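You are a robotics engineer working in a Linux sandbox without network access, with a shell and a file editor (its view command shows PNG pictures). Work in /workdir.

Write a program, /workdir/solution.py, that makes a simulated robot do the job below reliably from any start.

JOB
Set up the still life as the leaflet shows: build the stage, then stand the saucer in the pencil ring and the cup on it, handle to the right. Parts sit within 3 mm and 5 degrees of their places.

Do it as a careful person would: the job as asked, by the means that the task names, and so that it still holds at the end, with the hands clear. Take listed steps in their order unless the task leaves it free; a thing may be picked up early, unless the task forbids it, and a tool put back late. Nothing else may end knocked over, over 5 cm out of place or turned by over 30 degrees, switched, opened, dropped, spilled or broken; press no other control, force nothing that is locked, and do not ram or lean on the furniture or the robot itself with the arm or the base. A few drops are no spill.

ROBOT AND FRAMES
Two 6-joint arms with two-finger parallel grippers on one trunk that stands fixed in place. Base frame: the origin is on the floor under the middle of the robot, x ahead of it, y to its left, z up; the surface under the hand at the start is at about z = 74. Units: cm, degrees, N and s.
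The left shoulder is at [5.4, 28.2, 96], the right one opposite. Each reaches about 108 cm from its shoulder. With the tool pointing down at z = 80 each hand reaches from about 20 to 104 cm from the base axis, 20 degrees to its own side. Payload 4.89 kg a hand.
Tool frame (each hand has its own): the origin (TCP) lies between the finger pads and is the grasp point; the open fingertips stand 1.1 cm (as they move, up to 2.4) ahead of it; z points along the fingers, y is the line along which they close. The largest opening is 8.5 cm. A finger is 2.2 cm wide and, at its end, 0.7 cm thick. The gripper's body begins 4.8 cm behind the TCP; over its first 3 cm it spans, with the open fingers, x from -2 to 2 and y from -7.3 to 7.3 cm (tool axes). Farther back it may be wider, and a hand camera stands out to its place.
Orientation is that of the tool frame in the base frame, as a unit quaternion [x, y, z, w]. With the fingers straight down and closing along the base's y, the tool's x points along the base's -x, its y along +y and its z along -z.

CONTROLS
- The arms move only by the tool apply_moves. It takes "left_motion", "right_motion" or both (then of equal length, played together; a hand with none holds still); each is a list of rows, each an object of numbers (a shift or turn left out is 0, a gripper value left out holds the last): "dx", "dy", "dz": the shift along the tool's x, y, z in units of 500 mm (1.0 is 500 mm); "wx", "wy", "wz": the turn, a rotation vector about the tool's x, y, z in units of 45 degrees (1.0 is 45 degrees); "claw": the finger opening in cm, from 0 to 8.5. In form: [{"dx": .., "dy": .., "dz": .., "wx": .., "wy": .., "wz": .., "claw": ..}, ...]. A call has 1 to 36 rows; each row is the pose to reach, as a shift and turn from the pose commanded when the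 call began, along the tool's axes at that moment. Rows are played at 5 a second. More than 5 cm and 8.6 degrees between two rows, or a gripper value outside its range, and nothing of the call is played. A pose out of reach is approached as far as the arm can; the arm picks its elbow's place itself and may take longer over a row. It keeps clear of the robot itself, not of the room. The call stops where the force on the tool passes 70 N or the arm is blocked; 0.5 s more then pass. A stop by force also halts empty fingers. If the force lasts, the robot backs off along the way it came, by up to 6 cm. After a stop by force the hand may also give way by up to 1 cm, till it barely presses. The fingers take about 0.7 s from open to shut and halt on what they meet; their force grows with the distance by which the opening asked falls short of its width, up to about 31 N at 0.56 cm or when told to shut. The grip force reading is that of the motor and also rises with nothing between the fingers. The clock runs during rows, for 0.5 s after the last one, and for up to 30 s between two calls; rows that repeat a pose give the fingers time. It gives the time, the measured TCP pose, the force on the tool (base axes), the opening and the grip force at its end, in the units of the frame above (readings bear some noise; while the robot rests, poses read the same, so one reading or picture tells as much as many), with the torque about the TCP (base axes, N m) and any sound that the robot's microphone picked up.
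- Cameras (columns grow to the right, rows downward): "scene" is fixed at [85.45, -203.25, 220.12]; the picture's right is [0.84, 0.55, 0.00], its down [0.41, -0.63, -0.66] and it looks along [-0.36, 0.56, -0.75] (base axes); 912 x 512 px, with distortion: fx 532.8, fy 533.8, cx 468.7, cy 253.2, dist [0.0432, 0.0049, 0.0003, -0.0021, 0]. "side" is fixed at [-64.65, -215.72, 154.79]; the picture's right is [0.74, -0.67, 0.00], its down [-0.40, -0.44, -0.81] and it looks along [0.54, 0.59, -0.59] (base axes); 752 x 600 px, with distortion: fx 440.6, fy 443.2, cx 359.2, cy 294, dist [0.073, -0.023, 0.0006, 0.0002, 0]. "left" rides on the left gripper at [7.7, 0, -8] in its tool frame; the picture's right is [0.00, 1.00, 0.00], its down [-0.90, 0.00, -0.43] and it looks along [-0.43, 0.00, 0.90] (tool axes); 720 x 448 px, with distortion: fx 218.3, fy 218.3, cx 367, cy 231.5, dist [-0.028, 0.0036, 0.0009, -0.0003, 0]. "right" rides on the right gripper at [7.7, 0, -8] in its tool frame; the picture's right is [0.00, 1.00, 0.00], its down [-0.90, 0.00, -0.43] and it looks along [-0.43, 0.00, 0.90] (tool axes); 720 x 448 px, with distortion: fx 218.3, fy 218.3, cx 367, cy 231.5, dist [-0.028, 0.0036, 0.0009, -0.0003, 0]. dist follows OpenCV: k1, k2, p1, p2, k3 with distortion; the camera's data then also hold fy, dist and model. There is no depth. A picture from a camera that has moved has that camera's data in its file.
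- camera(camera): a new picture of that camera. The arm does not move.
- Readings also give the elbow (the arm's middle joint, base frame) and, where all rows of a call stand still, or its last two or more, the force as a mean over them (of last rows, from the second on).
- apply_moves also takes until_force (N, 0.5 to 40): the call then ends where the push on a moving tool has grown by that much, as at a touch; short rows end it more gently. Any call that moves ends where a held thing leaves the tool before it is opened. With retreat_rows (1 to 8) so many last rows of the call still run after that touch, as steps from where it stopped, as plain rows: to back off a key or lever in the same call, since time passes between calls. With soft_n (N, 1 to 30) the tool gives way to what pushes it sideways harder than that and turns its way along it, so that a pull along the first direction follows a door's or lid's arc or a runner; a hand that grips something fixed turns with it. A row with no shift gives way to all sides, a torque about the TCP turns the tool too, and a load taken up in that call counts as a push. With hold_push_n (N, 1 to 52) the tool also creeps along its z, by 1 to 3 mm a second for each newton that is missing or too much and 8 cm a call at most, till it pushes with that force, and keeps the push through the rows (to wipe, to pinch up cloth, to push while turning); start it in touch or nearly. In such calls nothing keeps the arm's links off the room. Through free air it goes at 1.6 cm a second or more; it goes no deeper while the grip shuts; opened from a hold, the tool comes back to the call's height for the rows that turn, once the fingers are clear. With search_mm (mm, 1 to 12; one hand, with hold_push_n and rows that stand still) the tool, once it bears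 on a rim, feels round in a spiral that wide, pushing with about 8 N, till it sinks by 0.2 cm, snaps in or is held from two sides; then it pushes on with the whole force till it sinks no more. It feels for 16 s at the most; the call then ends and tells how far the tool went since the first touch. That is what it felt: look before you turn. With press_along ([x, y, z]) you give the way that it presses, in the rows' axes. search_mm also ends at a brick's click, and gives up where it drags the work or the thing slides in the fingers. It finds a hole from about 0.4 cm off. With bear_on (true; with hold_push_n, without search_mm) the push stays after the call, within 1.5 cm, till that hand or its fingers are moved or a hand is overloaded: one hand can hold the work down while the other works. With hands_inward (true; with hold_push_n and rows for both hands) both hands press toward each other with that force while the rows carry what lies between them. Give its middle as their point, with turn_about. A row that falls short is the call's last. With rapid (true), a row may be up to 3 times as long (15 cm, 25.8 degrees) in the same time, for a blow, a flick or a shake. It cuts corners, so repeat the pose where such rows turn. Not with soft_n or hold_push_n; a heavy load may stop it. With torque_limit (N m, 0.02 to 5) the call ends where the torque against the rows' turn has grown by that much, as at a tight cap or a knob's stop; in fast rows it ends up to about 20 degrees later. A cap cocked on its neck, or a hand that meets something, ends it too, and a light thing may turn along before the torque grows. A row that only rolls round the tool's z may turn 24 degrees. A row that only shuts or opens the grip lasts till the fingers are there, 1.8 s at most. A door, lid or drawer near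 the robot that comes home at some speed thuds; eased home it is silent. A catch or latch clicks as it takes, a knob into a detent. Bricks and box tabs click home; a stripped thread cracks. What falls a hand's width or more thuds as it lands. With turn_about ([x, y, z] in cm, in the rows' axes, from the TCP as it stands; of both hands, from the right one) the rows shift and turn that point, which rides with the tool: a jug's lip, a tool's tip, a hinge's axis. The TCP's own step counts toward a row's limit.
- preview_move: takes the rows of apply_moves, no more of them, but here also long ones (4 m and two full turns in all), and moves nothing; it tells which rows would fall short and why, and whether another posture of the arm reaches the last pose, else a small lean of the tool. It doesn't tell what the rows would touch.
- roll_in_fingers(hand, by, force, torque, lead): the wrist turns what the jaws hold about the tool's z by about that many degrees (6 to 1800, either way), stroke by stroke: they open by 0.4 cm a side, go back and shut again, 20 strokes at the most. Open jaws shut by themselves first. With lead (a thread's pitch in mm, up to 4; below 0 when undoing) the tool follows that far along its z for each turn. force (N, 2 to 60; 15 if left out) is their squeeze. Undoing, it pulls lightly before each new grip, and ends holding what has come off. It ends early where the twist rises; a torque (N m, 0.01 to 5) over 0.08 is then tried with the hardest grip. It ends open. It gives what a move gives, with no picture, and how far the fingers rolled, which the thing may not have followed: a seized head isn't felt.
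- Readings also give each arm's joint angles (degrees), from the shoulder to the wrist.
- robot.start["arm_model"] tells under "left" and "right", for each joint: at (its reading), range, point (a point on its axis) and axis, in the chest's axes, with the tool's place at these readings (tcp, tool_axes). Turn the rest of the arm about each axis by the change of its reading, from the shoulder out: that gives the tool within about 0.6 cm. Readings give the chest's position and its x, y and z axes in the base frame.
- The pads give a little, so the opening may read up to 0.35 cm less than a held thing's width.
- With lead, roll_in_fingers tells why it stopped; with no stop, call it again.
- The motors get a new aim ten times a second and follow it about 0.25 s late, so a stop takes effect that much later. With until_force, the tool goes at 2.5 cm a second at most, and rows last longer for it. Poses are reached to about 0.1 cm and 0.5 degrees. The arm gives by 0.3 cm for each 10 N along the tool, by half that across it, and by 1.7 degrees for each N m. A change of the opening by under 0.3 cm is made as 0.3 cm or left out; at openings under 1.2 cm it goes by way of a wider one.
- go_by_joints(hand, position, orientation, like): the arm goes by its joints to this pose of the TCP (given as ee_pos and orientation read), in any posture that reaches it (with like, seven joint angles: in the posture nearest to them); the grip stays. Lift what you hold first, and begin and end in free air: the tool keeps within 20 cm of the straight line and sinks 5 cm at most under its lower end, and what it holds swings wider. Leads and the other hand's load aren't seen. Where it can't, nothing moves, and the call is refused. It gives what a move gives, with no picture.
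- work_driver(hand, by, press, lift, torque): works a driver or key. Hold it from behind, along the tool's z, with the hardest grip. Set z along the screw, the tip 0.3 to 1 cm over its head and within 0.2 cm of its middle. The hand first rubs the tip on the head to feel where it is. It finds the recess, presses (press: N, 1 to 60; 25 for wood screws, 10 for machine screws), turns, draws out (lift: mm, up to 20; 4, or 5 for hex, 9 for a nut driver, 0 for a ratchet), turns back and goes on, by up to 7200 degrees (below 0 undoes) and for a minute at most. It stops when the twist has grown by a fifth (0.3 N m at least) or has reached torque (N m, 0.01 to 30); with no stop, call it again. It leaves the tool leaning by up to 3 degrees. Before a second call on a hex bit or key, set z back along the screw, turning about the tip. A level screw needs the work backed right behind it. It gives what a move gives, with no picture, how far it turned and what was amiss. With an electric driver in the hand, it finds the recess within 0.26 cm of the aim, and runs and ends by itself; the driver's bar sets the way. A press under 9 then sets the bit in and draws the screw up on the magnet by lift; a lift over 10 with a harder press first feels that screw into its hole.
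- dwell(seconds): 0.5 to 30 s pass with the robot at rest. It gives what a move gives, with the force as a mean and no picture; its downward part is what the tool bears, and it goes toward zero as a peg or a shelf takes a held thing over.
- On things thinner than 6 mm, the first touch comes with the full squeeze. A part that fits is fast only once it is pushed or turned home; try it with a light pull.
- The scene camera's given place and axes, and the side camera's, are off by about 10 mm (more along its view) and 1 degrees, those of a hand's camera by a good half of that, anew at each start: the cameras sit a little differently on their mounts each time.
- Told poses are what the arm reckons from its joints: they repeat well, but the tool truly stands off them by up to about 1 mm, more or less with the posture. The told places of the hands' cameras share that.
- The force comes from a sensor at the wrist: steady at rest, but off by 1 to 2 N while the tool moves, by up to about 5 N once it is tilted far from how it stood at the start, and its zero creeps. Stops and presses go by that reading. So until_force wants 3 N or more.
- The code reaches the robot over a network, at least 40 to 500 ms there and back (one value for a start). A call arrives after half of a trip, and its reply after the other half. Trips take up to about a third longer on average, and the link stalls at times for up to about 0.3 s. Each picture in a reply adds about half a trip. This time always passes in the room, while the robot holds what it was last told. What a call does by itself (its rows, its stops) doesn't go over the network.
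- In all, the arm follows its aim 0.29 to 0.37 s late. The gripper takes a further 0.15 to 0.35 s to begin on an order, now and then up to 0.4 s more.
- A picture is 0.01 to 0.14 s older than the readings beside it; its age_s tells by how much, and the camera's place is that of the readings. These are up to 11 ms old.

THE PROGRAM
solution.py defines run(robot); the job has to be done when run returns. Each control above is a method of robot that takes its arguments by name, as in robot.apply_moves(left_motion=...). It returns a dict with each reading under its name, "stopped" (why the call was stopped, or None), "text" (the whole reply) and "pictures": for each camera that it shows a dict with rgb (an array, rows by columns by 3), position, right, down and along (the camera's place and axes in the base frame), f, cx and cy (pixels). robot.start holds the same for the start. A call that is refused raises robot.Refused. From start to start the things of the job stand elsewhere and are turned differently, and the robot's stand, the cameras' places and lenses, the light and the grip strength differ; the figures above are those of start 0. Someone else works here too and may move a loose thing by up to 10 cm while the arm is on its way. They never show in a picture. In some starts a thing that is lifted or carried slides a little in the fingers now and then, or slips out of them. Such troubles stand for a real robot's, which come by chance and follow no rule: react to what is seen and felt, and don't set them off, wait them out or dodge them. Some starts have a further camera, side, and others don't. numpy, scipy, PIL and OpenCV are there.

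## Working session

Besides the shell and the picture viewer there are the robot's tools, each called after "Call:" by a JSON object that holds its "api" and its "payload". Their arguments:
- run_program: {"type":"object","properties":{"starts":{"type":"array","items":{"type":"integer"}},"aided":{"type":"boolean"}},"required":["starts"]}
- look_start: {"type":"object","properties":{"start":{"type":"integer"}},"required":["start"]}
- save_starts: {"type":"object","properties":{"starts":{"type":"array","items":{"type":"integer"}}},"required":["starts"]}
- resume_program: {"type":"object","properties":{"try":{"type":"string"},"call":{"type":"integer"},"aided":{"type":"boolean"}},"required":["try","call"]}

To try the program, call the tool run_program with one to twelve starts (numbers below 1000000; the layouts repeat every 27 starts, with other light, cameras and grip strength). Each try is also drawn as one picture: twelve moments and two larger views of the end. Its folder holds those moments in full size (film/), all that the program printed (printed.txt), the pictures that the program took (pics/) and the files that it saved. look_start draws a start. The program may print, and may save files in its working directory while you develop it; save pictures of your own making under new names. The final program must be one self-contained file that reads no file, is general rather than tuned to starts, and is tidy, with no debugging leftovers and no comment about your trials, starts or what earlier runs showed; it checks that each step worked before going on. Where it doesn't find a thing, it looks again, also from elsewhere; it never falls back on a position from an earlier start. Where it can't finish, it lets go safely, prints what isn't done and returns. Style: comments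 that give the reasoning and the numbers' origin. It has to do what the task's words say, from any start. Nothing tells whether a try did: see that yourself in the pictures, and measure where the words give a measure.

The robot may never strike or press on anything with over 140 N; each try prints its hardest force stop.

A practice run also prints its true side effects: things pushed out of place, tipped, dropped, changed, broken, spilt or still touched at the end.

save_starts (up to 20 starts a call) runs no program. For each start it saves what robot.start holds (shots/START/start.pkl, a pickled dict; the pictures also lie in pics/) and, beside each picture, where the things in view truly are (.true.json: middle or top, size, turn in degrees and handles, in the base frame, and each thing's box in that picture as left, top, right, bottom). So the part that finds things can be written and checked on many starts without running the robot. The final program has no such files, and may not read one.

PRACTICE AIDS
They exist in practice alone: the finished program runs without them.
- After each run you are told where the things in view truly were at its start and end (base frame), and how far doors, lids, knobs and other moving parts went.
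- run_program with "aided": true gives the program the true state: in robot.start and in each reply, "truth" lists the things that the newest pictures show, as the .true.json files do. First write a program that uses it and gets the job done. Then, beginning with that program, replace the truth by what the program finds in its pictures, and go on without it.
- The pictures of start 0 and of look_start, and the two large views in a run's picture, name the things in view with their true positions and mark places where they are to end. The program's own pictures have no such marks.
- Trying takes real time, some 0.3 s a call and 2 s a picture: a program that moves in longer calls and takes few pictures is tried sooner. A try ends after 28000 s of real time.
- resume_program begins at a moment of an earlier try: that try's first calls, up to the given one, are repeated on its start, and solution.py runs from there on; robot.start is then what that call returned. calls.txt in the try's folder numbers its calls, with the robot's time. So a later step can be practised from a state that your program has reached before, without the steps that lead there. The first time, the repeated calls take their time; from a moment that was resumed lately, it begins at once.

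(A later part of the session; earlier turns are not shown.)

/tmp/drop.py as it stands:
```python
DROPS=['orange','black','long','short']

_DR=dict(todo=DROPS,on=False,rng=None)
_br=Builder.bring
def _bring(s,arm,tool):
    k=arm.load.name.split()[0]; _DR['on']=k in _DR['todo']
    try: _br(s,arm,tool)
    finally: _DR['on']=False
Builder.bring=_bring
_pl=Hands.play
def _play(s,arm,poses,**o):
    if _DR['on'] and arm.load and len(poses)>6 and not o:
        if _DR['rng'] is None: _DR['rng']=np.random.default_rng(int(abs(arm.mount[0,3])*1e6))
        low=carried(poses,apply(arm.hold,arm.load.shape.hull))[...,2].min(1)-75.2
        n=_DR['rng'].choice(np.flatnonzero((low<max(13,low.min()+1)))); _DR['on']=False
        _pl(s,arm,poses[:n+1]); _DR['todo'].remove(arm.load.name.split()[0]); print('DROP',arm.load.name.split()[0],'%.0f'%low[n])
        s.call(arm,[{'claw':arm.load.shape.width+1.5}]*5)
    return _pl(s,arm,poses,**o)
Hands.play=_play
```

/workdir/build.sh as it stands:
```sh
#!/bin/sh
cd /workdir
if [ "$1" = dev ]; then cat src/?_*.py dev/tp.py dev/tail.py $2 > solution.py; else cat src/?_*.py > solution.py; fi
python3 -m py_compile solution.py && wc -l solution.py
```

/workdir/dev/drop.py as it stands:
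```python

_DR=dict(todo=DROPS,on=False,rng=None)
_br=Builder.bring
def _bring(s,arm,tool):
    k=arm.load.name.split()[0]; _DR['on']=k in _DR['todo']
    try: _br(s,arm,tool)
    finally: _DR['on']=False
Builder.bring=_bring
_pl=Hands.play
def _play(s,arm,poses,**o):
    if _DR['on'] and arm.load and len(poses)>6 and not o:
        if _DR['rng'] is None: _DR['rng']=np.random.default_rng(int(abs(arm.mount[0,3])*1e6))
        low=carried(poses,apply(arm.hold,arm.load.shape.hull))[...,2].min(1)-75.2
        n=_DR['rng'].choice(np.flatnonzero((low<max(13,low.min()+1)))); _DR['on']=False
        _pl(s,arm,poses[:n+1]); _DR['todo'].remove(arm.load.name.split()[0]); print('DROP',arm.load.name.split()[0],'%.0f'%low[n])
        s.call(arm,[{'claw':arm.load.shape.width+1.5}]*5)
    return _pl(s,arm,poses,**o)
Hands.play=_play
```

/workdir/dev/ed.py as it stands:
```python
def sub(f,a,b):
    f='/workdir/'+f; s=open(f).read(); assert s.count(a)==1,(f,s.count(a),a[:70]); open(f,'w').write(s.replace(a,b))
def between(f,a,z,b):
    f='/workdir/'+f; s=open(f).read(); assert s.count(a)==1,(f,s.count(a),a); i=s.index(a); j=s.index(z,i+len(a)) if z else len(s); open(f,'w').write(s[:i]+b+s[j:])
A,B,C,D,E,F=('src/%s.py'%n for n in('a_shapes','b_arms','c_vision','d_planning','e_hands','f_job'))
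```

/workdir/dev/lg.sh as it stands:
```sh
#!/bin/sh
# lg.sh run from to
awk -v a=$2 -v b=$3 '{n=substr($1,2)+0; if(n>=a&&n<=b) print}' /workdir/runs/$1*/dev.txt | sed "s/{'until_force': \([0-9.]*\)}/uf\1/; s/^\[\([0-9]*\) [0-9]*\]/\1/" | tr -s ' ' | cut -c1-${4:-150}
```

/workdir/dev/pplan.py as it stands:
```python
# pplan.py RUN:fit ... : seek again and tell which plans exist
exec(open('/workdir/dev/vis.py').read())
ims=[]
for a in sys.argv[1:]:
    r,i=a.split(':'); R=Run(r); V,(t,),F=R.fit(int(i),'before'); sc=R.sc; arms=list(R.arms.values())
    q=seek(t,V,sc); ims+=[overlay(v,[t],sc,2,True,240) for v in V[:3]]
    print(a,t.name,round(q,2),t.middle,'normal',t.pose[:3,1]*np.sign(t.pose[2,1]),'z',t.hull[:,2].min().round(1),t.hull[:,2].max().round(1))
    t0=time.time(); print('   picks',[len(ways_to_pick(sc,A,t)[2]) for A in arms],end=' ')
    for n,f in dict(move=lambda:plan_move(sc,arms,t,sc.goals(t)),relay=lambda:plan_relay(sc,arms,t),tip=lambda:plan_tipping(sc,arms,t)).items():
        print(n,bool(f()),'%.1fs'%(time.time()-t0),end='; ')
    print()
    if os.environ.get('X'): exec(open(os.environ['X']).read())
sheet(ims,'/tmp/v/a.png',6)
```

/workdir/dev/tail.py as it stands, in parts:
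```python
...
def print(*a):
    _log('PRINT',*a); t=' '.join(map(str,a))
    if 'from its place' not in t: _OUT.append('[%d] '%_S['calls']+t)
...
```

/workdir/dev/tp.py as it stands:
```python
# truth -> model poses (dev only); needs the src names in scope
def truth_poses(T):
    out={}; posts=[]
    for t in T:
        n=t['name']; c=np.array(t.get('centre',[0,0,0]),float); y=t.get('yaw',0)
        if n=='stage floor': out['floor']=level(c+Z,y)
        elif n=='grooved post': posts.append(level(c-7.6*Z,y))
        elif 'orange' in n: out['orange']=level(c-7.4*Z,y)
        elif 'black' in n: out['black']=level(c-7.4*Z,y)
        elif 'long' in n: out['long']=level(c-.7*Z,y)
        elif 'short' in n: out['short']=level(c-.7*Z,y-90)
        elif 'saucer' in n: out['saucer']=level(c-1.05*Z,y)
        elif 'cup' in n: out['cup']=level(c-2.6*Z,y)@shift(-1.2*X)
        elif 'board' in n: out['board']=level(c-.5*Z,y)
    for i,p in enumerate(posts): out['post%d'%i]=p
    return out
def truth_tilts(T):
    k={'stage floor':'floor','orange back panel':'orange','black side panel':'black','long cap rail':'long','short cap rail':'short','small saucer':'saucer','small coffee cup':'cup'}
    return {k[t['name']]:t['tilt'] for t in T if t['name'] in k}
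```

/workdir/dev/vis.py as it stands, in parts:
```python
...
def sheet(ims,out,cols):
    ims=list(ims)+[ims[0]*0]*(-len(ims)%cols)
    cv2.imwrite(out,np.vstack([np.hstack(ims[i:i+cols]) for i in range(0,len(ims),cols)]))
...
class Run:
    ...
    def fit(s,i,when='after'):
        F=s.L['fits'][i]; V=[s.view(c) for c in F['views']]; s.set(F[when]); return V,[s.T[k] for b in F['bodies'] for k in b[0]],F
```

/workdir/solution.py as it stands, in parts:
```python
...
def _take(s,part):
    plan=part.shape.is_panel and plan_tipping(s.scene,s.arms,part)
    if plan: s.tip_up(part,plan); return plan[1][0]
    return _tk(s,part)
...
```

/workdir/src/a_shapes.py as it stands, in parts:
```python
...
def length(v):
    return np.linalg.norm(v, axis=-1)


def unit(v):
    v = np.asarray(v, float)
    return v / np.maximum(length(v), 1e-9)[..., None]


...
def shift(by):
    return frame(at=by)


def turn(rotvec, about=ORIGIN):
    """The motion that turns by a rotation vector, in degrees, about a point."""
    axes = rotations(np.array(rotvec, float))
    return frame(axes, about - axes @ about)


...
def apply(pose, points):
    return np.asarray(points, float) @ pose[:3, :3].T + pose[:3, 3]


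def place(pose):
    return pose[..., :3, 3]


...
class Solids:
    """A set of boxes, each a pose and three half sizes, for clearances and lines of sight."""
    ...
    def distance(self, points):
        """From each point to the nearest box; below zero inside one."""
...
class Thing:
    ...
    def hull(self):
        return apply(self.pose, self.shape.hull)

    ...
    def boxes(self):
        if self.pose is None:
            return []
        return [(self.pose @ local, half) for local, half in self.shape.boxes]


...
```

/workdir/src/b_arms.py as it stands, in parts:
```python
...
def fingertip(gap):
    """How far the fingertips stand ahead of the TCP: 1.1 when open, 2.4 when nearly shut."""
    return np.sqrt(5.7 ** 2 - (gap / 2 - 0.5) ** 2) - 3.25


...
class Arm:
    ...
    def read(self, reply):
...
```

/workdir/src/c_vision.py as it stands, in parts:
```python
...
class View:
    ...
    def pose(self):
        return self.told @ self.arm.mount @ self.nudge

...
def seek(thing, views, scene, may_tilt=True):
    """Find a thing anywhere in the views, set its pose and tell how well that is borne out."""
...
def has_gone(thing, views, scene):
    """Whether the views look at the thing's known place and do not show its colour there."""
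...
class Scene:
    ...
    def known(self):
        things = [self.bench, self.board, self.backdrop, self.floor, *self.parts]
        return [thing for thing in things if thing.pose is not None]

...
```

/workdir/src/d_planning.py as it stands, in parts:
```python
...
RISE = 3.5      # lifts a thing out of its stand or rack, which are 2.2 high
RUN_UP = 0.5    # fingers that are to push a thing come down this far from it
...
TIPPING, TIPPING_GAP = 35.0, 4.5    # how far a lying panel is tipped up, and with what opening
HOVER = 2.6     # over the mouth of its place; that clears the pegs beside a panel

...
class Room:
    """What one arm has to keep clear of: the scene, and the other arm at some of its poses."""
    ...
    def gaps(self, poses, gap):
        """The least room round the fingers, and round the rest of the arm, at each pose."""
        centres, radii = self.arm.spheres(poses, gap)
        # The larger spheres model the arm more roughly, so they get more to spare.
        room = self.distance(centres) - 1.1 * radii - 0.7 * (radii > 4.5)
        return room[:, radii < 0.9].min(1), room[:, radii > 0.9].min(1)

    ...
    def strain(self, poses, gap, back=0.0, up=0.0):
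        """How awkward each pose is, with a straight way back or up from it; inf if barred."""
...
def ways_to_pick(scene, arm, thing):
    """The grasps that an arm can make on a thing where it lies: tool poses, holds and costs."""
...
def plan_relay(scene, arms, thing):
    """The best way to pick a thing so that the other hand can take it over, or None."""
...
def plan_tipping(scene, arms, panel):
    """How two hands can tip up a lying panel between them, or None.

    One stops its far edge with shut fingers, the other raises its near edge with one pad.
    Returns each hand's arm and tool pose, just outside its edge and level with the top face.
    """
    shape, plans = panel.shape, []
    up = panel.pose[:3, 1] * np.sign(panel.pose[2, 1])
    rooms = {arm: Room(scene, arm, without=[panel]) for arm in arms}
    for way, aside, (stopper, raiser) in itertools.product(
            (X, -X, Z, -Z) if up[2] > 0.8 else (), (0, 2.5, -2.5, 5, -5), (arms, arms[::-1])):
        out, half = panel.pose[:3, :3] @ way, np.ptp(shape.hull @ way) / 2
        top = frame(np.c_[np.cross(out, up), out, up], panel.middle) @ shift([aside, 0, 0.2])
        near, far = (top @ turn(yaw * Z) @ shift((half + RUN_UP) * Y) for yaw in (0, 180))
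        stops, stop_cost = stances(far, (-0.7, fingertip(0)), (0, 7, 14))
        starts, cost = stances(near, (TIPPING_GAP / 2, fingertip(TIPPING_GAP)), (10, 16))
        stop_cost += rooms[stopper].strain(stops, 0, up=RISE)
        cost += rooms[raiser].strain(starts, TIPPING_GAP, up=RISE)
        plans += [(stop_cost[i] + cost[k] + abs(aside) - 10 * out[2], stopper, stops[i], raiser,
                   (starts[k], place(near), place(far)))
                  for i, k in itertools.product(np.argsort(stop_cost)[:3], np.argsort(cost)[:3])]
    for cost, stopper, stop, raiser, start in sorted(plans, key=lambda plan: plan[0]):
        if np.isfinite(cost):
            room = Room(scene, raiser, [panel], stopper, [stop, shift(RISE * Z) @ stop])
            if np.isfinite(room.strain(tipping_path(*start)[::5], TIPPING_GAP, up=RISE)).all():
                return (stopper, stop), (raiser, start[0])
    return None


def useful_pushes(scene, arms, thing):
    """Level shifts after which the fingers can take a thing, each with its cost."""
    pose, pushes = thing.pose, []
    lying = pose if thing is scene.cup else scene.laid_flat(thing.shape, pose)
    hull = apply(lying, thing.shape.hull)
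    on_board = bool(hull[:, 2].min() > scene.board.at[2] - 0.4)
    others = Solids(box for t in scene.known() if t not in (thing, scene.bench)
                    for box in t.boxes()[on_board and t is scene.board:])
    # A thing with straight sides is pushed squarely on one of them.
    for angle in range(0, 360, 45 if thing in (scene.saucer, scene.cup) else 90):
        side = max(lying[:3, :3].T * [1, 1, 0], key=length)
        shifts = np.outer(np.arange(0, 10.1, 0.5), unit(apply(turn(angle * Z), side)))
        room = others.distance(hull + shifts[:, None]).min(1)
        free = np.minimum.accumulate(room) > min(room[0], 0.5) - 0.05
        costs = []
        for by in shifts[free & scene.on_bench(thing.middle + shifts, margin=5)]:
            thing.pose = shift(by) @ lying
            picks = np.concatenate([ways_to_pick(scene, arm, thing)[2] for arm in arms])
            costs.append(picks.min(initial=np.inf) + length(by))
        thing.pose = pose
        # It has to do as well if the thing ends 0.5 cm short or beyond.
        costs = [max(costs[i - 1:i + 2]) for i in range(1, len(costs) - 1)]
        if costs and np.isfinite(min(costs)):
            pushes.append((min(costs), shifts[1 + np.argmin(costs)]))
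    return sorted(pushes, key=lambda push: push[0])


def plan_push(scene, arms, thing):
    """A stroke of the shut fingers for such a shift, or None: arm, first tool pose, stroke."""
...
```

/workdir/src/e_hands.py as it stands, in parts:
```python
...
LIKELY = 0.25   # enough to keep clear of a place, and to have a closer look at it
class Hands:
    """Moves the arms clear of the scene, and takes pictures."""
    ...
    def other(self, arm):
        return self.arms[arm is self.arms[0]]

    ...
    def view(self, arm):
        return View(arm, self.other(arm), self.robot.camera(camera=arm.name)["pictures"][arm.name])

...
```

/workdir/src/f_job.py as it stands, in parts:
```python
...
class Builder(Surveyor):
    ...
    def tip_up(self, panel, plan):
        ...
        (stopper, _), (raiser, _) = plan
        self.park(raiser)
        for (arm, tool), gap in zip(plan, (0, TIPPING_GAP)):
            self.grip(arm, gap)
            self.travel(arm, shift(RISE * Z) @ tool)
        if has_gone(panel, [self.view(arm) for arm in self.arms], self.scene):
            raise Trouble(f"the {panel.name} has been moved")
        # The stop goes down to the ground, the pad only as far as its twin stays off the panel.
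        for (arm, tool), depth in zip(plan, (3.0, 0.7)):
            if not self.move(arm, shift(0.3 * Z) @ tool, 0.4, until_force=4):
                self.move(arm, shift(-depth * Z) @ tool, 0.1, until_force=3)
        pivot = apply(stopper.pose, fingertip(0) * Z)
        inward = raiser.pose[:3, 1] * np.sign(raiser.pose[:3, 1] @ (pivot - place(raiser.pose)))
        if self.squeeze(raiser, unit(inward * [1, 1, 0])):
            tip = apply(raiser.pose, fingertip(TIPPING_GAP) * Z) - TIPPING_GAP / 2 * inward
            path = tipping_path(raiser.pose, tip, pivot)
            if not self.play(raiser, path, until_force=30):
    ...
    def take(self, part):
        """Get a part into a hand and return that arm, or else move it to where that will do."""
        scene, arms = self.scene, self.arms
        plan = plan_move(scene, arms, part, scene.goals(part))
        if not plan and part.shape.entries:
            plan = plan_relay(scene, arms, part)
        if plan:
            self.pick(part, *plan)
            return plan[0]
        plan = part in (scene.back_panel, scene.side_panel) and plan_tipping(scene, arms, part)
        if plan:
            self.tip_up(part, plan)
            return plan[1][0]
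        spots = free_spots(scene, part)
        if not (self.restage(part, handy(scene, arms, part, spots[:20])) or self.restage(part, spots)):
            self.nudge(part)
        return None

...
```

View /tmp/v/a.png

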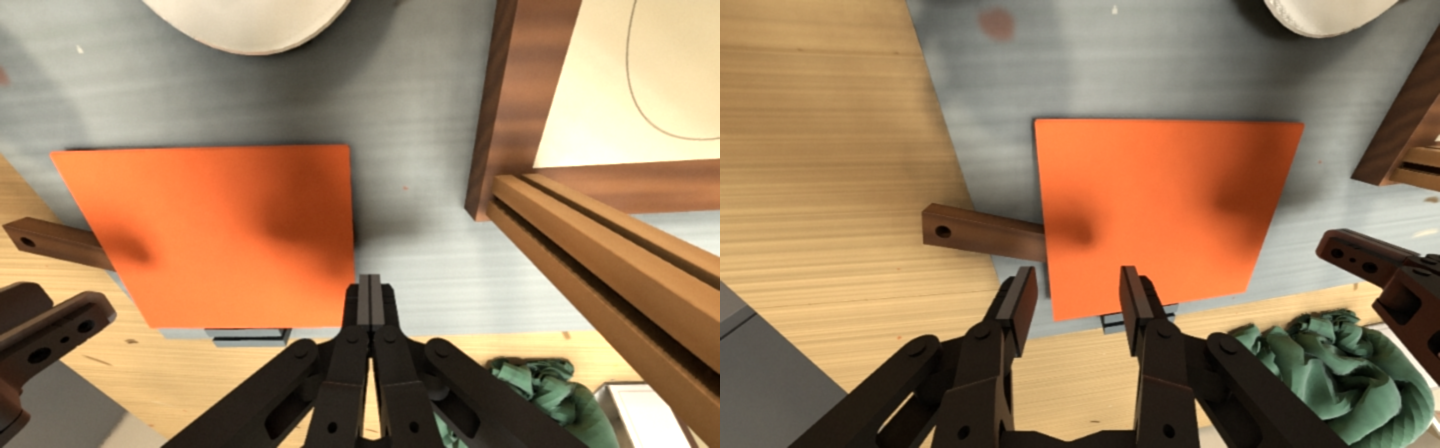

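```bash
cd /workdir && cat > /tmp/ft2.py <<'E'
_S['tries']=1
_pl=Hands.play
def _play(s,arm,poses,**o):
    if len(poses)==21 and o.get('until_force')==30:
        for k in range(0,21,3):
            r=_pl(s,arm,poses[k:k+3],**o); s.view(arm); s.view(s.other(arm))
        return r
    return _pl(s,arm,poses,**o)
Hands.play=_play
E
cat /tmp/res.py /tmp/ft2.py > /tmp/res2.py; ./build.sh dev /tmp/res2.py
```

```text
2588 solution.py
```

Call:
{"api": "resume_program", "payload": {"try": "020_start2", "call": 175, "aided": true}}

```text
start 2: the program ran to its end; ended at 536 s after 47 calls; force stops 0; side effects: none; picture: runs/026_start2/film.png
truly, at the start (base frame, cm): stage floor middle [84.8, 10.2, 76.2], turned 95.0 degrees; grooved post middle [86.1, 51.5, 84.9], turned -86.0 degrees; grooved post middle [86.6, 44.5, 84.9], turned -86.0 degrees; grooved post middle [87.2, 37.5, 84.9], turned -86.0 degrees; orange back panel middle [94.1, -18.1, 82.6], turned -86.0 degrees; black side panel middle [72.6, 31.2, 82.6], turned 4.0 degrees; long cap rail middle [86.8, -23.2, 75.9], turned -106.0 degrees; short cap rail middle [65.9, 44.5, 75.9], turned -11.0 degrees; small saucer middle [67.3, -12.0, 76.2], turned -153.0 degrees; small coffee cup middle [70.7, -29.8, 77.8], turned -65.0 degrees; still life work board middle [79.1, 11.9, 75.7], turned -86.0 degrees
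truly, at the end (base frame, cm): stage floor middle [70.9, 10.3, 76.2], turned -85.0 degrees; grooved post middle [62.4, 19.4, 84.9], turned -84.0 degrees; grooved post middle [77.9, 20.7, 84.9], turned -86.0 degrees; grooved post middle [79.5, 1.2, 84.9], turned 95.0 degrees; orange back panel middle [84.9, -16.3, 76.5], turned -88.0 degrees; black side panel middle [72.6, 31.1, 82.6], turned 4.0 degrees; long cap rail middle [86.7, -23.2, 75.9], turned -106.0 degrees; short cap rail middle [65.9, 44.5, 75.9], turned -11.0 degrees; small saucer middle [67.3, -12.0, 76.2], turned -153.0 degrees; small coffee cup middle [70.7, -29.8, 77.8], turned -65.0 degrees
[6] tip up by right
[46] trouble: the orange back panel did not come up
[47] not in place: orange back panel, black side panel, long cap rail, short cap rail, saucer, cup
calls 47 pics 19 cpu 5
```

```bash
cd /workdir && dev/lg.sh 026_start2 18 46 110; python3 - <<'E'
exec(open('/workdir/dev/vis.py').read())
R=Run('026_start2'); cs=[c for c in sorted(R.V) if c>20]; ims=[]
for c in cs[::2][:6]+cs[1::2][:6]: ims.append(cv2.resize(np.clip(R.view(c).rgb[:,:,::-1]*1.3,0,255).astype(np.uint8),(480,298)))
for c in cs[::2]: print([(t['centre'],t['yaw'],t['tilt']) for t in R.V[c]['truth'] if 'orange' in t['name']])
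sheet(ims[:6],'/tmp/v/a.png',3)
E
```

```text
18 r 27 uf6 [ 84.72 -24.01 79.24] F [-0.1 -1.1 -1.1] T [-0.05 0.02 -0.01] gap 4.53 stopped in row 12 (right ha
22 r 5 uf30 [ 84.65 -23.79 80.45] F [-0.8 -6.5 -1.3] T [-0.19 -0.03 0.01] gap 4.65 
25 r 5 uf30 [ 84.78 -23.47 82.36] F [-0.7 1. -1.2] T [-0.08 -0.06 -0.04] gap 4.47 
28 r 5 uf30 [ 84.75 -23.41 84.19] F [-0.4 0.9 -1. ] T [-0.07 -0.01 -0.01] gap 4.47 
31 r 5 uf30 [ 84.75 -22.88 85.81] F [-0.3 1.2 -1.5] T [-0.04 0. -0.01] gap 4.47 
34 r 5 uf30 [ 84.78 -22.23 87.27] F [-0.4 1.5 -1.4] T [-0.07 0.01 -0.02] gap 4.47 
37 r 5 uf30 [ 84.7 -21.13 88.54] F [-0.6 1.4 -1.3] T [-0.07 0. -0.04] gap 4.47 
40 r 5 uf30 [ 84.65 -20.04 89.52] F [-1. 1.8 -1. ] T [-0.09 -0.04 -0.09] gap 4.47 
43 r 4 0 [ 84.64 -20.04 89.51] F [-0.9 1.3 -1. ] T [-0.04 -0.03 -0.06] gap 0.0 
46 PRINT trouble: the orange back panel did not come up
[([84.8, -16.6, 77.1], -89.0, 96)]
[([84.9, -16.2, 76.9], -89.0, 92)]
[([84.9, -16.2, 76.9], -89.0, 92)]
[([84.9, -16.2, 76.9], -89.0, 92)]
[([84.9, -16.2, 76.9], -89.0, 92)]
[([84.9, -16.2, 76.9], -89.0, 92)]
[([84.9, -16.2, 76.9], -89.0, 92)]
```

View /tmp/v/a.png

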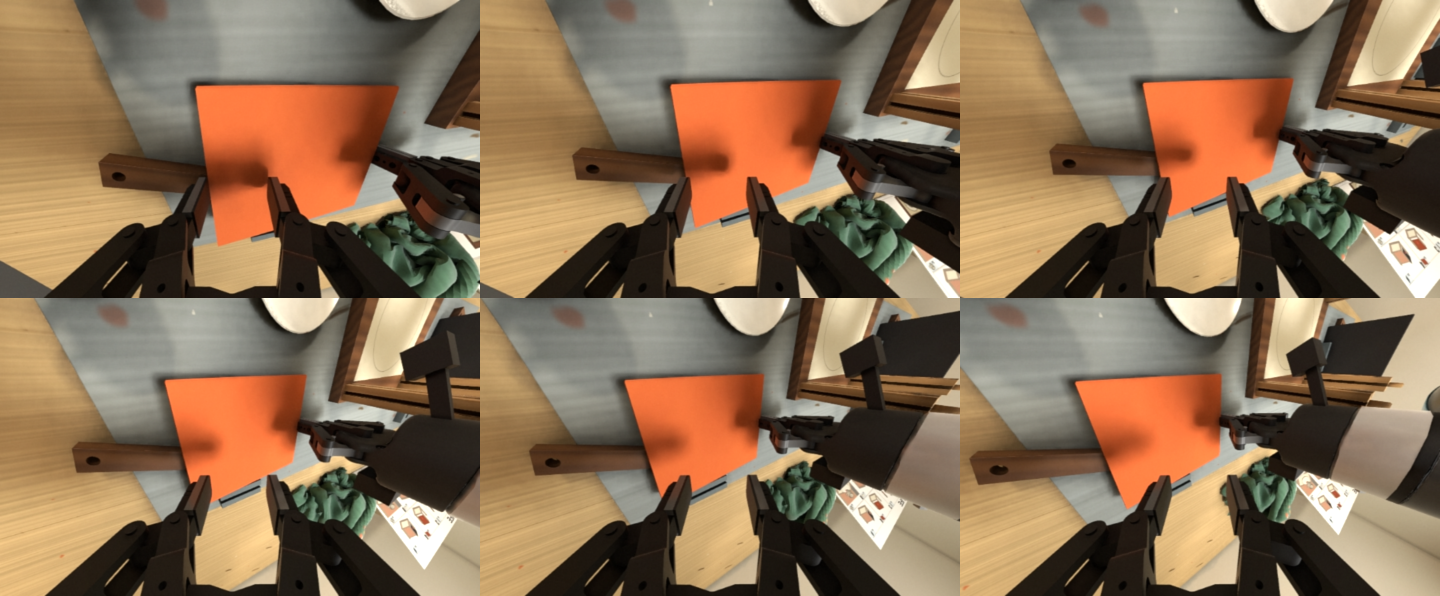

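```bash
cd /workdir && python3 - <<'E'
exec(open('/workdir/dev/ed.py').read())
sub(D,'''HOVER = 2.6 ''','''TIPPING_DEPTH = 0.9     # under a panel's top face; that has the fingertip below its underside
HOVER = 2.6 ''')
sub(D,'''        cost += rooms[raiser].strain(starts, TIPPING_GAP, up=RISE)
''','''        sunk = shift(-TIPPING_DEPTH * Z) @ starts
        cost += rooms[raiser].strain(sunk, TIPPING_GAP, up=RISE)
        # The panel slides on until it meets the stop, and the finger follows it.
        cost += rooms[raiser].strain(shift(-3 * RUN_UP * out) @ sunk, TIPPING_GAP)
''')
sub(F,'''zip(plan, (3.0, 0.7))''','''zip(plan, (3.0, TIPPING_DEPTH))''')
sub(D,'''fingertip(TIPPING_GAP)), (10, 16))''','''fingertip(TIPPING_GAP)), (15, 21))''')
sub(D,'''def useful_pushes(scene, arms, thing):''','''def taking_cost(scene, arms, thing):
    """How awkward it is to get hold of a thing where it lies; inf if there is no way."""
    cost = min(ways_to_pick(scene, arm, thing)[2].min(initial=np.inf) for arm in arms)
    if np.isinf(cost) and thing.shape.is_panel and plan_tipping(scene, arms, thing):
        return 50   # more than any grasp costs
    return cost


def useful_pushes(scene, arms, thing):''')
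sub(D,'''        shifts = np.outer(np.arange(0, 10.1, 0.5), unit(apply(turn(angle * Z), side)))''','''        shifts = np.outer(np.linspace(0, 16 if thing.shape.is_panel else 10, 21),
                          unit(apply(turn(angle * Z), side)))''')
sub(D,'''            picks = np.concatenate([ways_to_pick(scene, arm, thing)[2] for arm in arms])
            costs.append(picks.min(initial=np.inf) + length(by))''','''            costs.append(taking_cost(scene, arms, thing) + length(by))''')
sub(D,'''ends 0.5 cm short or beyond''','''ends a step short or beyond''')
sub(F,'''part in (scene.back_panel, scene.side_panel) and plan_tipping''','''part.shape.is_panel and plan_tipping''')
E
cat > /tmp/x.py <<'E'
rng=np.random.default_rng(1); n=0
others=Solids(box for x in sc.known() if x not in (t,sc.bench) for box in x.boxes()[x is sc.board:])
grid=np.array([[x,0,z] for x in np.linspace(-9,9,10) for z in np.linspace(0,14.8,8)])
for k in range(3000):
    p=sc.board.pose@shift([rng.uniform(-45,45),rng.uniform(-14,14),.2])@turn(rng.uniform(0,360)*Z)@turn(90*X)@shift(-t.shape.middle)
    if others.distance(apply(p,grid)).min()>.3:
        t.pose=p; t0=time.time(); c=taking_cost(sc,arms,t); pl=np.isinf(c) and plan_push(sc,arms,t)
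        print('     flat',t.middle,c,pl and (pl[0].name,pl[2]),round(time.time()-t0,1)); n+=1
        if n==3: break
E
X=/tmp/x.py python3 dev/pplan.py 020_start5:51 020_start1:49 020_start2:49 020_start6:49 020_start3:48 020_start6:65 020_start4:72
```

```text
020_start5:51 orange back panel 0.74 [ 98.86 -20.12  76.67] normal [0.1  0.12 0.99] z 74.7 78.7
   picks [0, 6] move False 0.1s; relay True 0.2s; tip False 0.5s; 
     flat [74.26 46.12 75.44] inf None 19.6
     flat [74.17 40.06 75.44] inf ('left', array([-10.86,  -0.98,   0.  ])) 16.6
     flat [72.67 36.76 75.44] 50 False 0.4
020_start1:49 orange back panel 0.84 [ 85.8  -26.03  76.57] normal [-0.11  0.03  0.99] z 75.2 77.9
   picks [0, 2] move False 0.1s; relay True 0.2s; tip True 0.5s; 
     flat [ 80.89 -25.62  75.48] inf ('right', array([ 2.21, -5.69,  0.  ])) 14.8
     flat [ 86.31 -20.7   75.48] inf None 14.6
     flat [ 92.23 -15.23  75.48] inf None 7.7
020_start2:49 orange back panel 0.78 [ 84.82 -17.06  76.56] normal [-0.12  0.03  0.99] z 75.2 78.0
   picks [0, 2] move False 0.1s; relay True 0.3s; tip True 0.6s; 
     flat [ 84.2  -12.64  75.48] inf None 6.4
     flat [90.02 -7.06 75.48] inf None 7.7
     flat [ 79.7  -23.63  75.48] 50 False 0.5
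020_start6:49 orange back panel 0.78 [ 86.08 -28.53  76.59] normal [-0.17 -0.01  0.98] z 75.1 78.1
   picks [0, 2] move False 0.1s; relay True 0.2s; tip True 0.6s; 
     flat [ 85.42 -24.41  75.45] inf None 11.4
     flat [ 91.21 -18.8   75.45] inf None 6.9
     flat [69.88 43.92 75.45] inf ('left', array([-6.32,  2.76,  0.  ])) 14.7
020_start3:48 orange back panel 0.69 [ 97.65 -20.13  76.53] normal [0.12 0.11 0.99] z 74.4 78.6
   picks [0, 14] move True 0.1s; relay True 0.2s; tip False 0.5s; 
     flat [ 83.92 -24.19  75.51] inf None 4.2
     flat [ 90.23 -19.17  75.51] inf None 6.3
     flat [ 85.14 -19.58  75.51] inf None 4.6
020_start6:65 black side panel 0.73 [74.67 20.19 77.72] normal [-0.01  0.    1.  ] z 77.4 78.1
   picks [21, 12] move True 0.1s; relay True 0.3s; tip True 0.8s; 
     flat [ 85.44 -24.41  75.45] inf None 14.6
     flat [ 91.23 -18.81  75.45] inf None 7.2
     flat [69.94 43.92 75.45] inf ('left', array([-6.32,  2.77,  0.  ])) 14.4
020_start4:72 black side panel 0.7 [76.05 24.61 81.94] normal [-0.03  0.91  0.41] z 75.1 88.8
   picks [187, 254] move True 0.6s; relay True 1.0s; tip False 1.0s; 
     flat [ 74.65 -35.31  75.43] 50 False 0.6
     flat [ 75.18 -35.57  75.43] 50 False 0.6
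     flat [93.65  4.56 75.43] inf None 13.4
```

```bash
cd /workdir && grep -n "PRINT" runs/016_start50/dev.txt | head -8 | cut -c1-110; grep "seek.*orange" runs/016_start50/dev.txt | head -3; dev/lg.sh 019_start50 1 26 130
```

```text
39:[53 129] PRINT trouble: the post has slipped out of the fingers
77:[91 229] PRINT the post is 0.5 mm aside, 0.2 mm up and 0.4 degrees from its place
120:[136 339] PRINT the post is 0.7 mm aside, 0.2 mm up and 0.2 degrees from its place
156:[163 407] PRINT the post is 0.5 mm aside, 0.3 mm up and 0.2 degrees from its place
165:[177 448] PRINT trouble: the orange back panel has slipped out of the fingers
171:[194 499] PRINT restage orange back panel
172:[194 499] PRINT nudge orange back panel
173:[194 499] PRINT trouble: the orange back panel lies where the fingers cannot take it
[186 474] seek#102 orange back panel [181, 182, 185, 186] 0.72 
[194 499] seek#104 orange back panel [189, 191, 194] 0.74 
[210 543] seek#106 orange back panel [206, 208, 210] 0.65 
4 seek#0 orange back panel [3, 4] 0.54 orange err [ 0.9 -1.04 -2.51] [ -3.8 -93.6 0.1]
4 seek#1 long cap rail [3, 4] 0.28 long err [-27.93 -4.82 0.49] [ 0.9 -78.7 -1. ]
11 seek#2 orange back panel [7, 9, 11] 0.67 orange err [ 0.03 -0.03 0.08] [ -4.1 -86.4 0.2]
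11 grasp right [ 74.1 -30.37 78.32] z [ 0.89 -0.04 -0.46] x [-0.05 -1. -0. ] skew 24
12 r 4 2.4 [ 82.74 -41.25 86.03] F [-0.1 -0.8 0.4] T [ 0.08 -0.03 -0.05] gap 2.42 
15 fit#3 [15] [0.3] orange err [-0.02 -0.04 0.07] [ -4.4 -86.3 0. ]
15 seek#4 orange back panel [15] 0.46 orange err [ 4.77 4.57 -1.35] [ 69.3 71.8 -69.6]
17 r 12 uf8 [ 74.07 -30.34 78.28] F [ 2.5 1.8 -1.7] T [-0.16 0.02 -0.23] gap 2.42 
18 r 4 0 [ 74.08 -30.33 78.4 ] F [3.2 1.4 0.6] T [-0.19 -0.34 -0.18] gap 0.97 
19 r 9 uf30 [ 74.11 -30.31 81.79] F [ 3.7 1.5 -0.3] T [-0.23 -0.32 -0.16] gap 0.47 
19 PRINT pass on from right
20 l 4 2.4 [ 61.97 37.95 111.96] F [ 0.1 -0.1 0. ] T [0.02 0.01 0. ] gap 2.46 
```

```bash
cd /workdir && ./build.sh dev /tmp/res.py
```

```text
2591 solution.py
```

Call:
{"api": "resume_program", "payload": {"try": "020_start2", "call": 175, "aided": true}}

```text
start 2: the program ran to its end; ended at 849 s after 141 calls; force stops 0; side effects: none; picture: runs/027_start2/film.png
truly, at the start (base frame, cm): stage floor middle [84.8, 10.2, 76.2], turned 95.0 degrees; grooved post middle [86.1, 51.5, 84.9], turned -86.0 degrees; grooved post middle [86.6, 44.5, 84.9], turned -86.0 degrees; grooved post middle [87.2, 37.5, 84.9], turned -86.0 degrees; orange back panel middle [94.1, -18.1, 82.6], turned -86.0 degrees; black side panel middle [72.6, 31.2, 82.6], turned 4.0 degrees; long cap rail middle [86.8, -23.2, 75.9], turned -106.0 degrees; short cap rail middle [65.9, 44.5, 75.9], turned -11.0 degrees; small saucer middle [67.3, -12.0, 76.2], turned -153.0 degrees; small coffee cup middle [70.7, -29.8, 77.8], turned -65.0 degrees; still life work board middle [79.1, 11.9, 75.7], turned -86.0 degrees
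truly, at the end (base frame, cm): stage floor middle [70.9, 10.3, 76.2], turned -85.0 degrees; grooved post middle [62.4, 19.4, 84.9], turned -84.0 degrees; grooved post middle [77.9, 20.7, 84.9], turned -86.0 degrees; grooved post middle [79.5, 1.2, 84.9], turned 95.0 degrees; orange back panel middle [84.6, -14.6, 76.4], turned -90.0 degrees; black side panel middle [72.6, 31.0, 82.6], turned 4.0 degrees; long cap rail middle [86.8, -23.2, 75.9], turned -106.0 degrees; short cap rail middle [65.9, 44.5, 75.9], turned -11.0 degrees; small saucer middle [67.3, -12.0, 76.2], turned -153.0 degrees; small coffee cup middle [70.7, -29.8, 77.8], turned -65.0 degrees
[6] tip up by right
[27] trouble: the orange back panel did not come up
[43] tip up by right
[64] trouble: the orange back panel did not come up
[80] tip up by right
[101] trouble: the orange back panel did not come up
[118] tip up by right
[140] trouble: the orange back panel did not come up
[141] not in place: orange back panel, black side panel, long cap rail, short cap rail, saucer, cup
calls 141 pics 32 cpu 19
```

Call:
{"api": "resume_program", "payload": {"try": "020_start6", "call": 376, "aided": true}}

```text
start 6: the program ran to its end; ended at 1244 s after 67 calls; force stops 0; side effects: none; picture: runs/028_start6/film.png
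truly, at the start (base frame, cm): stage floor middle [80.7, 0.2, 76.2], turned -85.0 degrees; grooved post middle [86.9, 39.8, 84.9], turned -85.0 degrees; grooved post middle [87.5, 32.9, 84.9], turned -85.0 degrees; grooved post middle [88.1, 25.9, 84.9], turned -85.0 degrees; orange back panel middle [95.4, -29.7, 82.6], turned -85.0 degrees; black side panel middle [73.6, 19.4, 82.6], turned 5.0 degrees; long cap rail middle [88.1, -29.3, 75.9], turned -85.0 degrees; short cap rail middle [69.8, 29.4, 75.9], turned 44.0 degrees; small saucer middle [72.4, -19.8, 76.2], turned -179.0 degrees; small coffee cup middle [72.2, -33.9, 77.8], turned 120.0 degrees; still life work board middle [80.2, 0.2, 75.7], turned -85.0 degrees
truly, at the end (base frame, cm): stage floor middle [73.0, 2.0, 76.2], turned -86.0 degrees; grooved post middle [81.5, -7.3, 84.9], turned -86.0 degrees; grooved post middle [80.2, 12.3, 84.9], turned -87.0 degrees; grooved post middle [64.6, 11.3, 84.9], turned -87.0 degrees; orange back panel middle [80.9, 2.5, 84.6], turned -86.0 degrees; black side panel middle [72.4, 11.8, 84.6], turned -176.0 degrees; long cap rail middle [88.2, -29.6, 75.9], turned -85.0 degrees; short cap rail middle [69.8, 29.4, 75.9], turned 44.0 degrees; small saucer middle [72.4, -19.7, 76.2], turned -178.0 degrees; small coffee cup middle [72.2, -33.9, 77.8], turned 120.0 degrees
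[12] tip up by left
[32] pass on from left
[67] not in place: long cap rail, short cap rail, saucer, cup
calls 67 pics 15 cpu 9
```

```bash
cd /workdir && dev/lg.sh 027_start2 6 24 130; dev/lg.sh 027_start2 126 137 130 | cut -c1-100
```

```text
6 seek#0 orange back panel [2, 4, 6] 0.72 orange err [0.09 0.06 0.06] [-2.9 83.9 -1.2]
6 PRINT tip up by right
8 l 4 0 [ 61.96 37.99 111.92] F [-0.1 0.6 -0.1] T [-0.1 -0.03 0. ] gap 0.0 
10 r 4 4.5 [ 61.98 -38.16 111.94] F [ 0.2 0.1 -0.9] T [-0.01 0.03 0. ] gap 4.47 
14 l 10 uf4 [84.39 -6.72 79.1 ] F [-0.4 0.1 0.5] T [-0.03 -0.08 -0.01] gap 0.0 
15 l 35 uf3 [84.41 -6.65 77.67] F [0.3 0.2 1.1] T [-0.05 -0.04 -0.01] gap 0.0 stopped in row 19 (left hand): the force on the tool
16 r 10 uf4 [ 84.77 -24.98 79.95] F [-0.4 1. -0.5] T [-0.14 -0.01 0. ] gap 4.47 
17 r 14 uf3 [ 84.68 -24.95 79.41] F [0.2 1.2 0.2] T [-0.17 0.01 0. ] gap 4.47 stopped in row 9 (right hand): the force on the tool
18 r 28 uf6 [ 84.63 -24.21 79.43] F [-0.4 -1.5 -1. ] T [-0.05 -0.05 -0.03] gap 4.53 stopped in row 12 (right hand): the force on t
22 r 23 uf30 [ 84.64 -20.04 89.49] F [-0.6 1.5 -1.3] T [-0.02 0.02 -0.04] gap 4.47 
23 r 4 0 [ 84.64 -20.04 89.49] F [-0.8 1.5 -0.7] T [-0.09 0.01 -0.07] gap 0.0 
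126 l 11 uf4 [84.39 -4.78 79.1 ] F [-0.2 0.6 0.2] T [-0.07 -0.05 -0.01] gap 0.0 
127 l 36 uf3 [84.42 -4.76 77.67] F [0.6 0.4 0.4] T [-0.06 0.03 -0.01] gap 0.0 stopped in row 17 (lef
128 r 10 uf4 [ 84.69 -23.04 79.8 ] F [-0.5 0.8 -0.8] T [-0.08 -0.05 -0.01] gap 4.53 
129 r 14 uf3 [ 84.61 -23.05 79.36] F [-0.5 0.6 -0.4] T [-0.07 -0.03 -0.01] gap 4.53 stopped in row 8
130 r 27 uf6 [ 84.58 -22.25 79.4 ] F [-0.4 -1.5 -0.9] T [-0.1 -0.02 -0.03] gap 4.6 stopped in row 13
135 r 23 uf30 [ 84.52 -17.95 89.45] F [-0.6 1.3 -1.2] T [-0.02 0.01 -0.06] gap 4.53 
136 r 4 0 [ 84.52 -17.95 89.45] F [-0.6 1.8 -0.9] T [-0.09 0.02 -0.06] gap 0.0 
```

```bash
cd /workdir && python3 - <<'E'
exec(open('/workdir/dev/ed.py').read())
between(E,'''        for part in lying:
            if part.pose is not None and has_gone''','''    def find_stage''','''        # A lost part comes first, since it may have fallen on another and hide it.
        for part in sorted(lying, key=lambda part: part.pose is not None):
            if part.pose is None or has_gone(part, views, scene):
                part.pose = None
                if seek(part, views, scene) < LIKELY:
                    part.pose = None

''')
E
sed -n '/def update/,/def find_stage/p' src/e_hands.py
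cat > /tmp/x.py <<'E'
print('   rail known',sc.long_rail.pose is not None)
sc.long_rail.pose=[v for v in R.L['views'] if v['call']<150][-1]['poses']['long']
p=plan_tipping(sc,arms,t)
print('   with rail',[len(ways_to_pick(sc,A,t)[2]) for A in arms],bool(plan_relay(sc,arms,t)),p and (p[1][0].name,place(p[1][1])))
if not p: print(plan_push(sc,arms,t))
E
X=/tmp/x.py python3 dev/pplan.py  020_start1:49 020_start2:49 020_start6:49
```

```text
    def update(self, views):
        """Find those loose parts again that have been moved, or are not known."""
        scene = self.scene
        lying = [part for part in scene.loose() if all(arm.load is not part for arm in self.arms)]
        # A lost part comes first, since it may have fallen on another and hide it.
        for part in sorted(lying, key=lambda part: part.pose is not None):
            if part.pose is None or has_gone(part, views, scene):
                part.pose = None
                if seek(part, views, scene) < LIKELY:
                    part.pose = None

    def find_stage(self, views):
020_start1:49 orange back panel 0.84 [ 85.8  -26.03  76.57] normal [-0.11  0.03  0.99] z 75.2 77.9
   picks [0, 2] move False 0.1s; relay True 0.2s; tip True 0.6s; 
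   rail known True
   with rail [0, 2] True ('right', array([ 83.36, -34.04,  79.46]))
020_start2:49 orange back panel 0.76 [ 84.84 -17.06  76.56] normal [-0.12  0.03  0.99] z 75.2 77.9
   picks [0, 2] move False 0.1s; relay True 0.3s; tip True 0.7s; 
   rail known True
   with rail [0, 2] True ('right', array([ 89.6 , -24.84,  80.28]))
020_start6:49 orange back panel 0.78 [ 86.07 -28.54  76.59] normal [-0.17 -0.01  0.98] z 75.1 78.1
   picks [0, 2] move False 0.1s; relay True 0.2s; tip True 0.5s; 
   rail known True
   with rail [0, 2] True ('right', array([ 84.27, -36.73,  79.25]))
```

```bash
cd /workdir && cat > /tmp/t.py <<'E'
exec(open('/workdir/dev/vis.py').read())
R=Run('027_start2'); V,(t,),F=R.fit(0); sc=R.sc; arms=list(R.arms.values())
print(sc.long_rail.pose,sc.long_rail.hull[:,2].max(),t.middle)
p=plan_tipping(sc,arms,t); tool=p[1][1]; print(tool)
for d in (0,.3,.6,.9): print(d,Room(sc,p[1][0],[t]).gaps((shift(-d*Z)@tool)[None],4.5),apply(shift(-d*Z)@tool,[[x,y,fingertip(4.5)] for x in(-1.1,1.1) for y in(-2.95,-2.25,2.25)])[:,2])
E
python3 /tmp/t.py
```

```text
[[-0.12 -0.99  0.02 78.7 ]
 [ 0.99 -0.12 -0.02 11.57]
 [ 0.02  0.01  1.   77.26]
 [ 0.    0.    0.    1.  ]] 78.89695792563445 [ 84.89 -17.04  76.56]
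[[ -0.99  -0.05   0.1   84.73]
 [ -0.02   0.97   0.23 -24.95]
 [ -0.1    0.23  -0.97  79.67]
 [  0.     0.     0.     1.  ]]
0 (array([1.48]), array([4.55])) [77.   77.16 78.19 76.77 76.93 77.96]
0.3 (array([1.18]), array([4.25])) [76.7  76.86 77.89 76.47 76.63 77.66]
0.6 (array([0.88]), array([3.95])) [76.4  76.56 77.59 76.17 76.33 77.36]
0.9 (array([0.58]), array([3.65])) [76.1  76.26 77.29 75.87 76.03 77.06]
```

```bash
cd /workdir && ./build.sh dev /tmp/drop.py
```

```text
2583 solution.py
```

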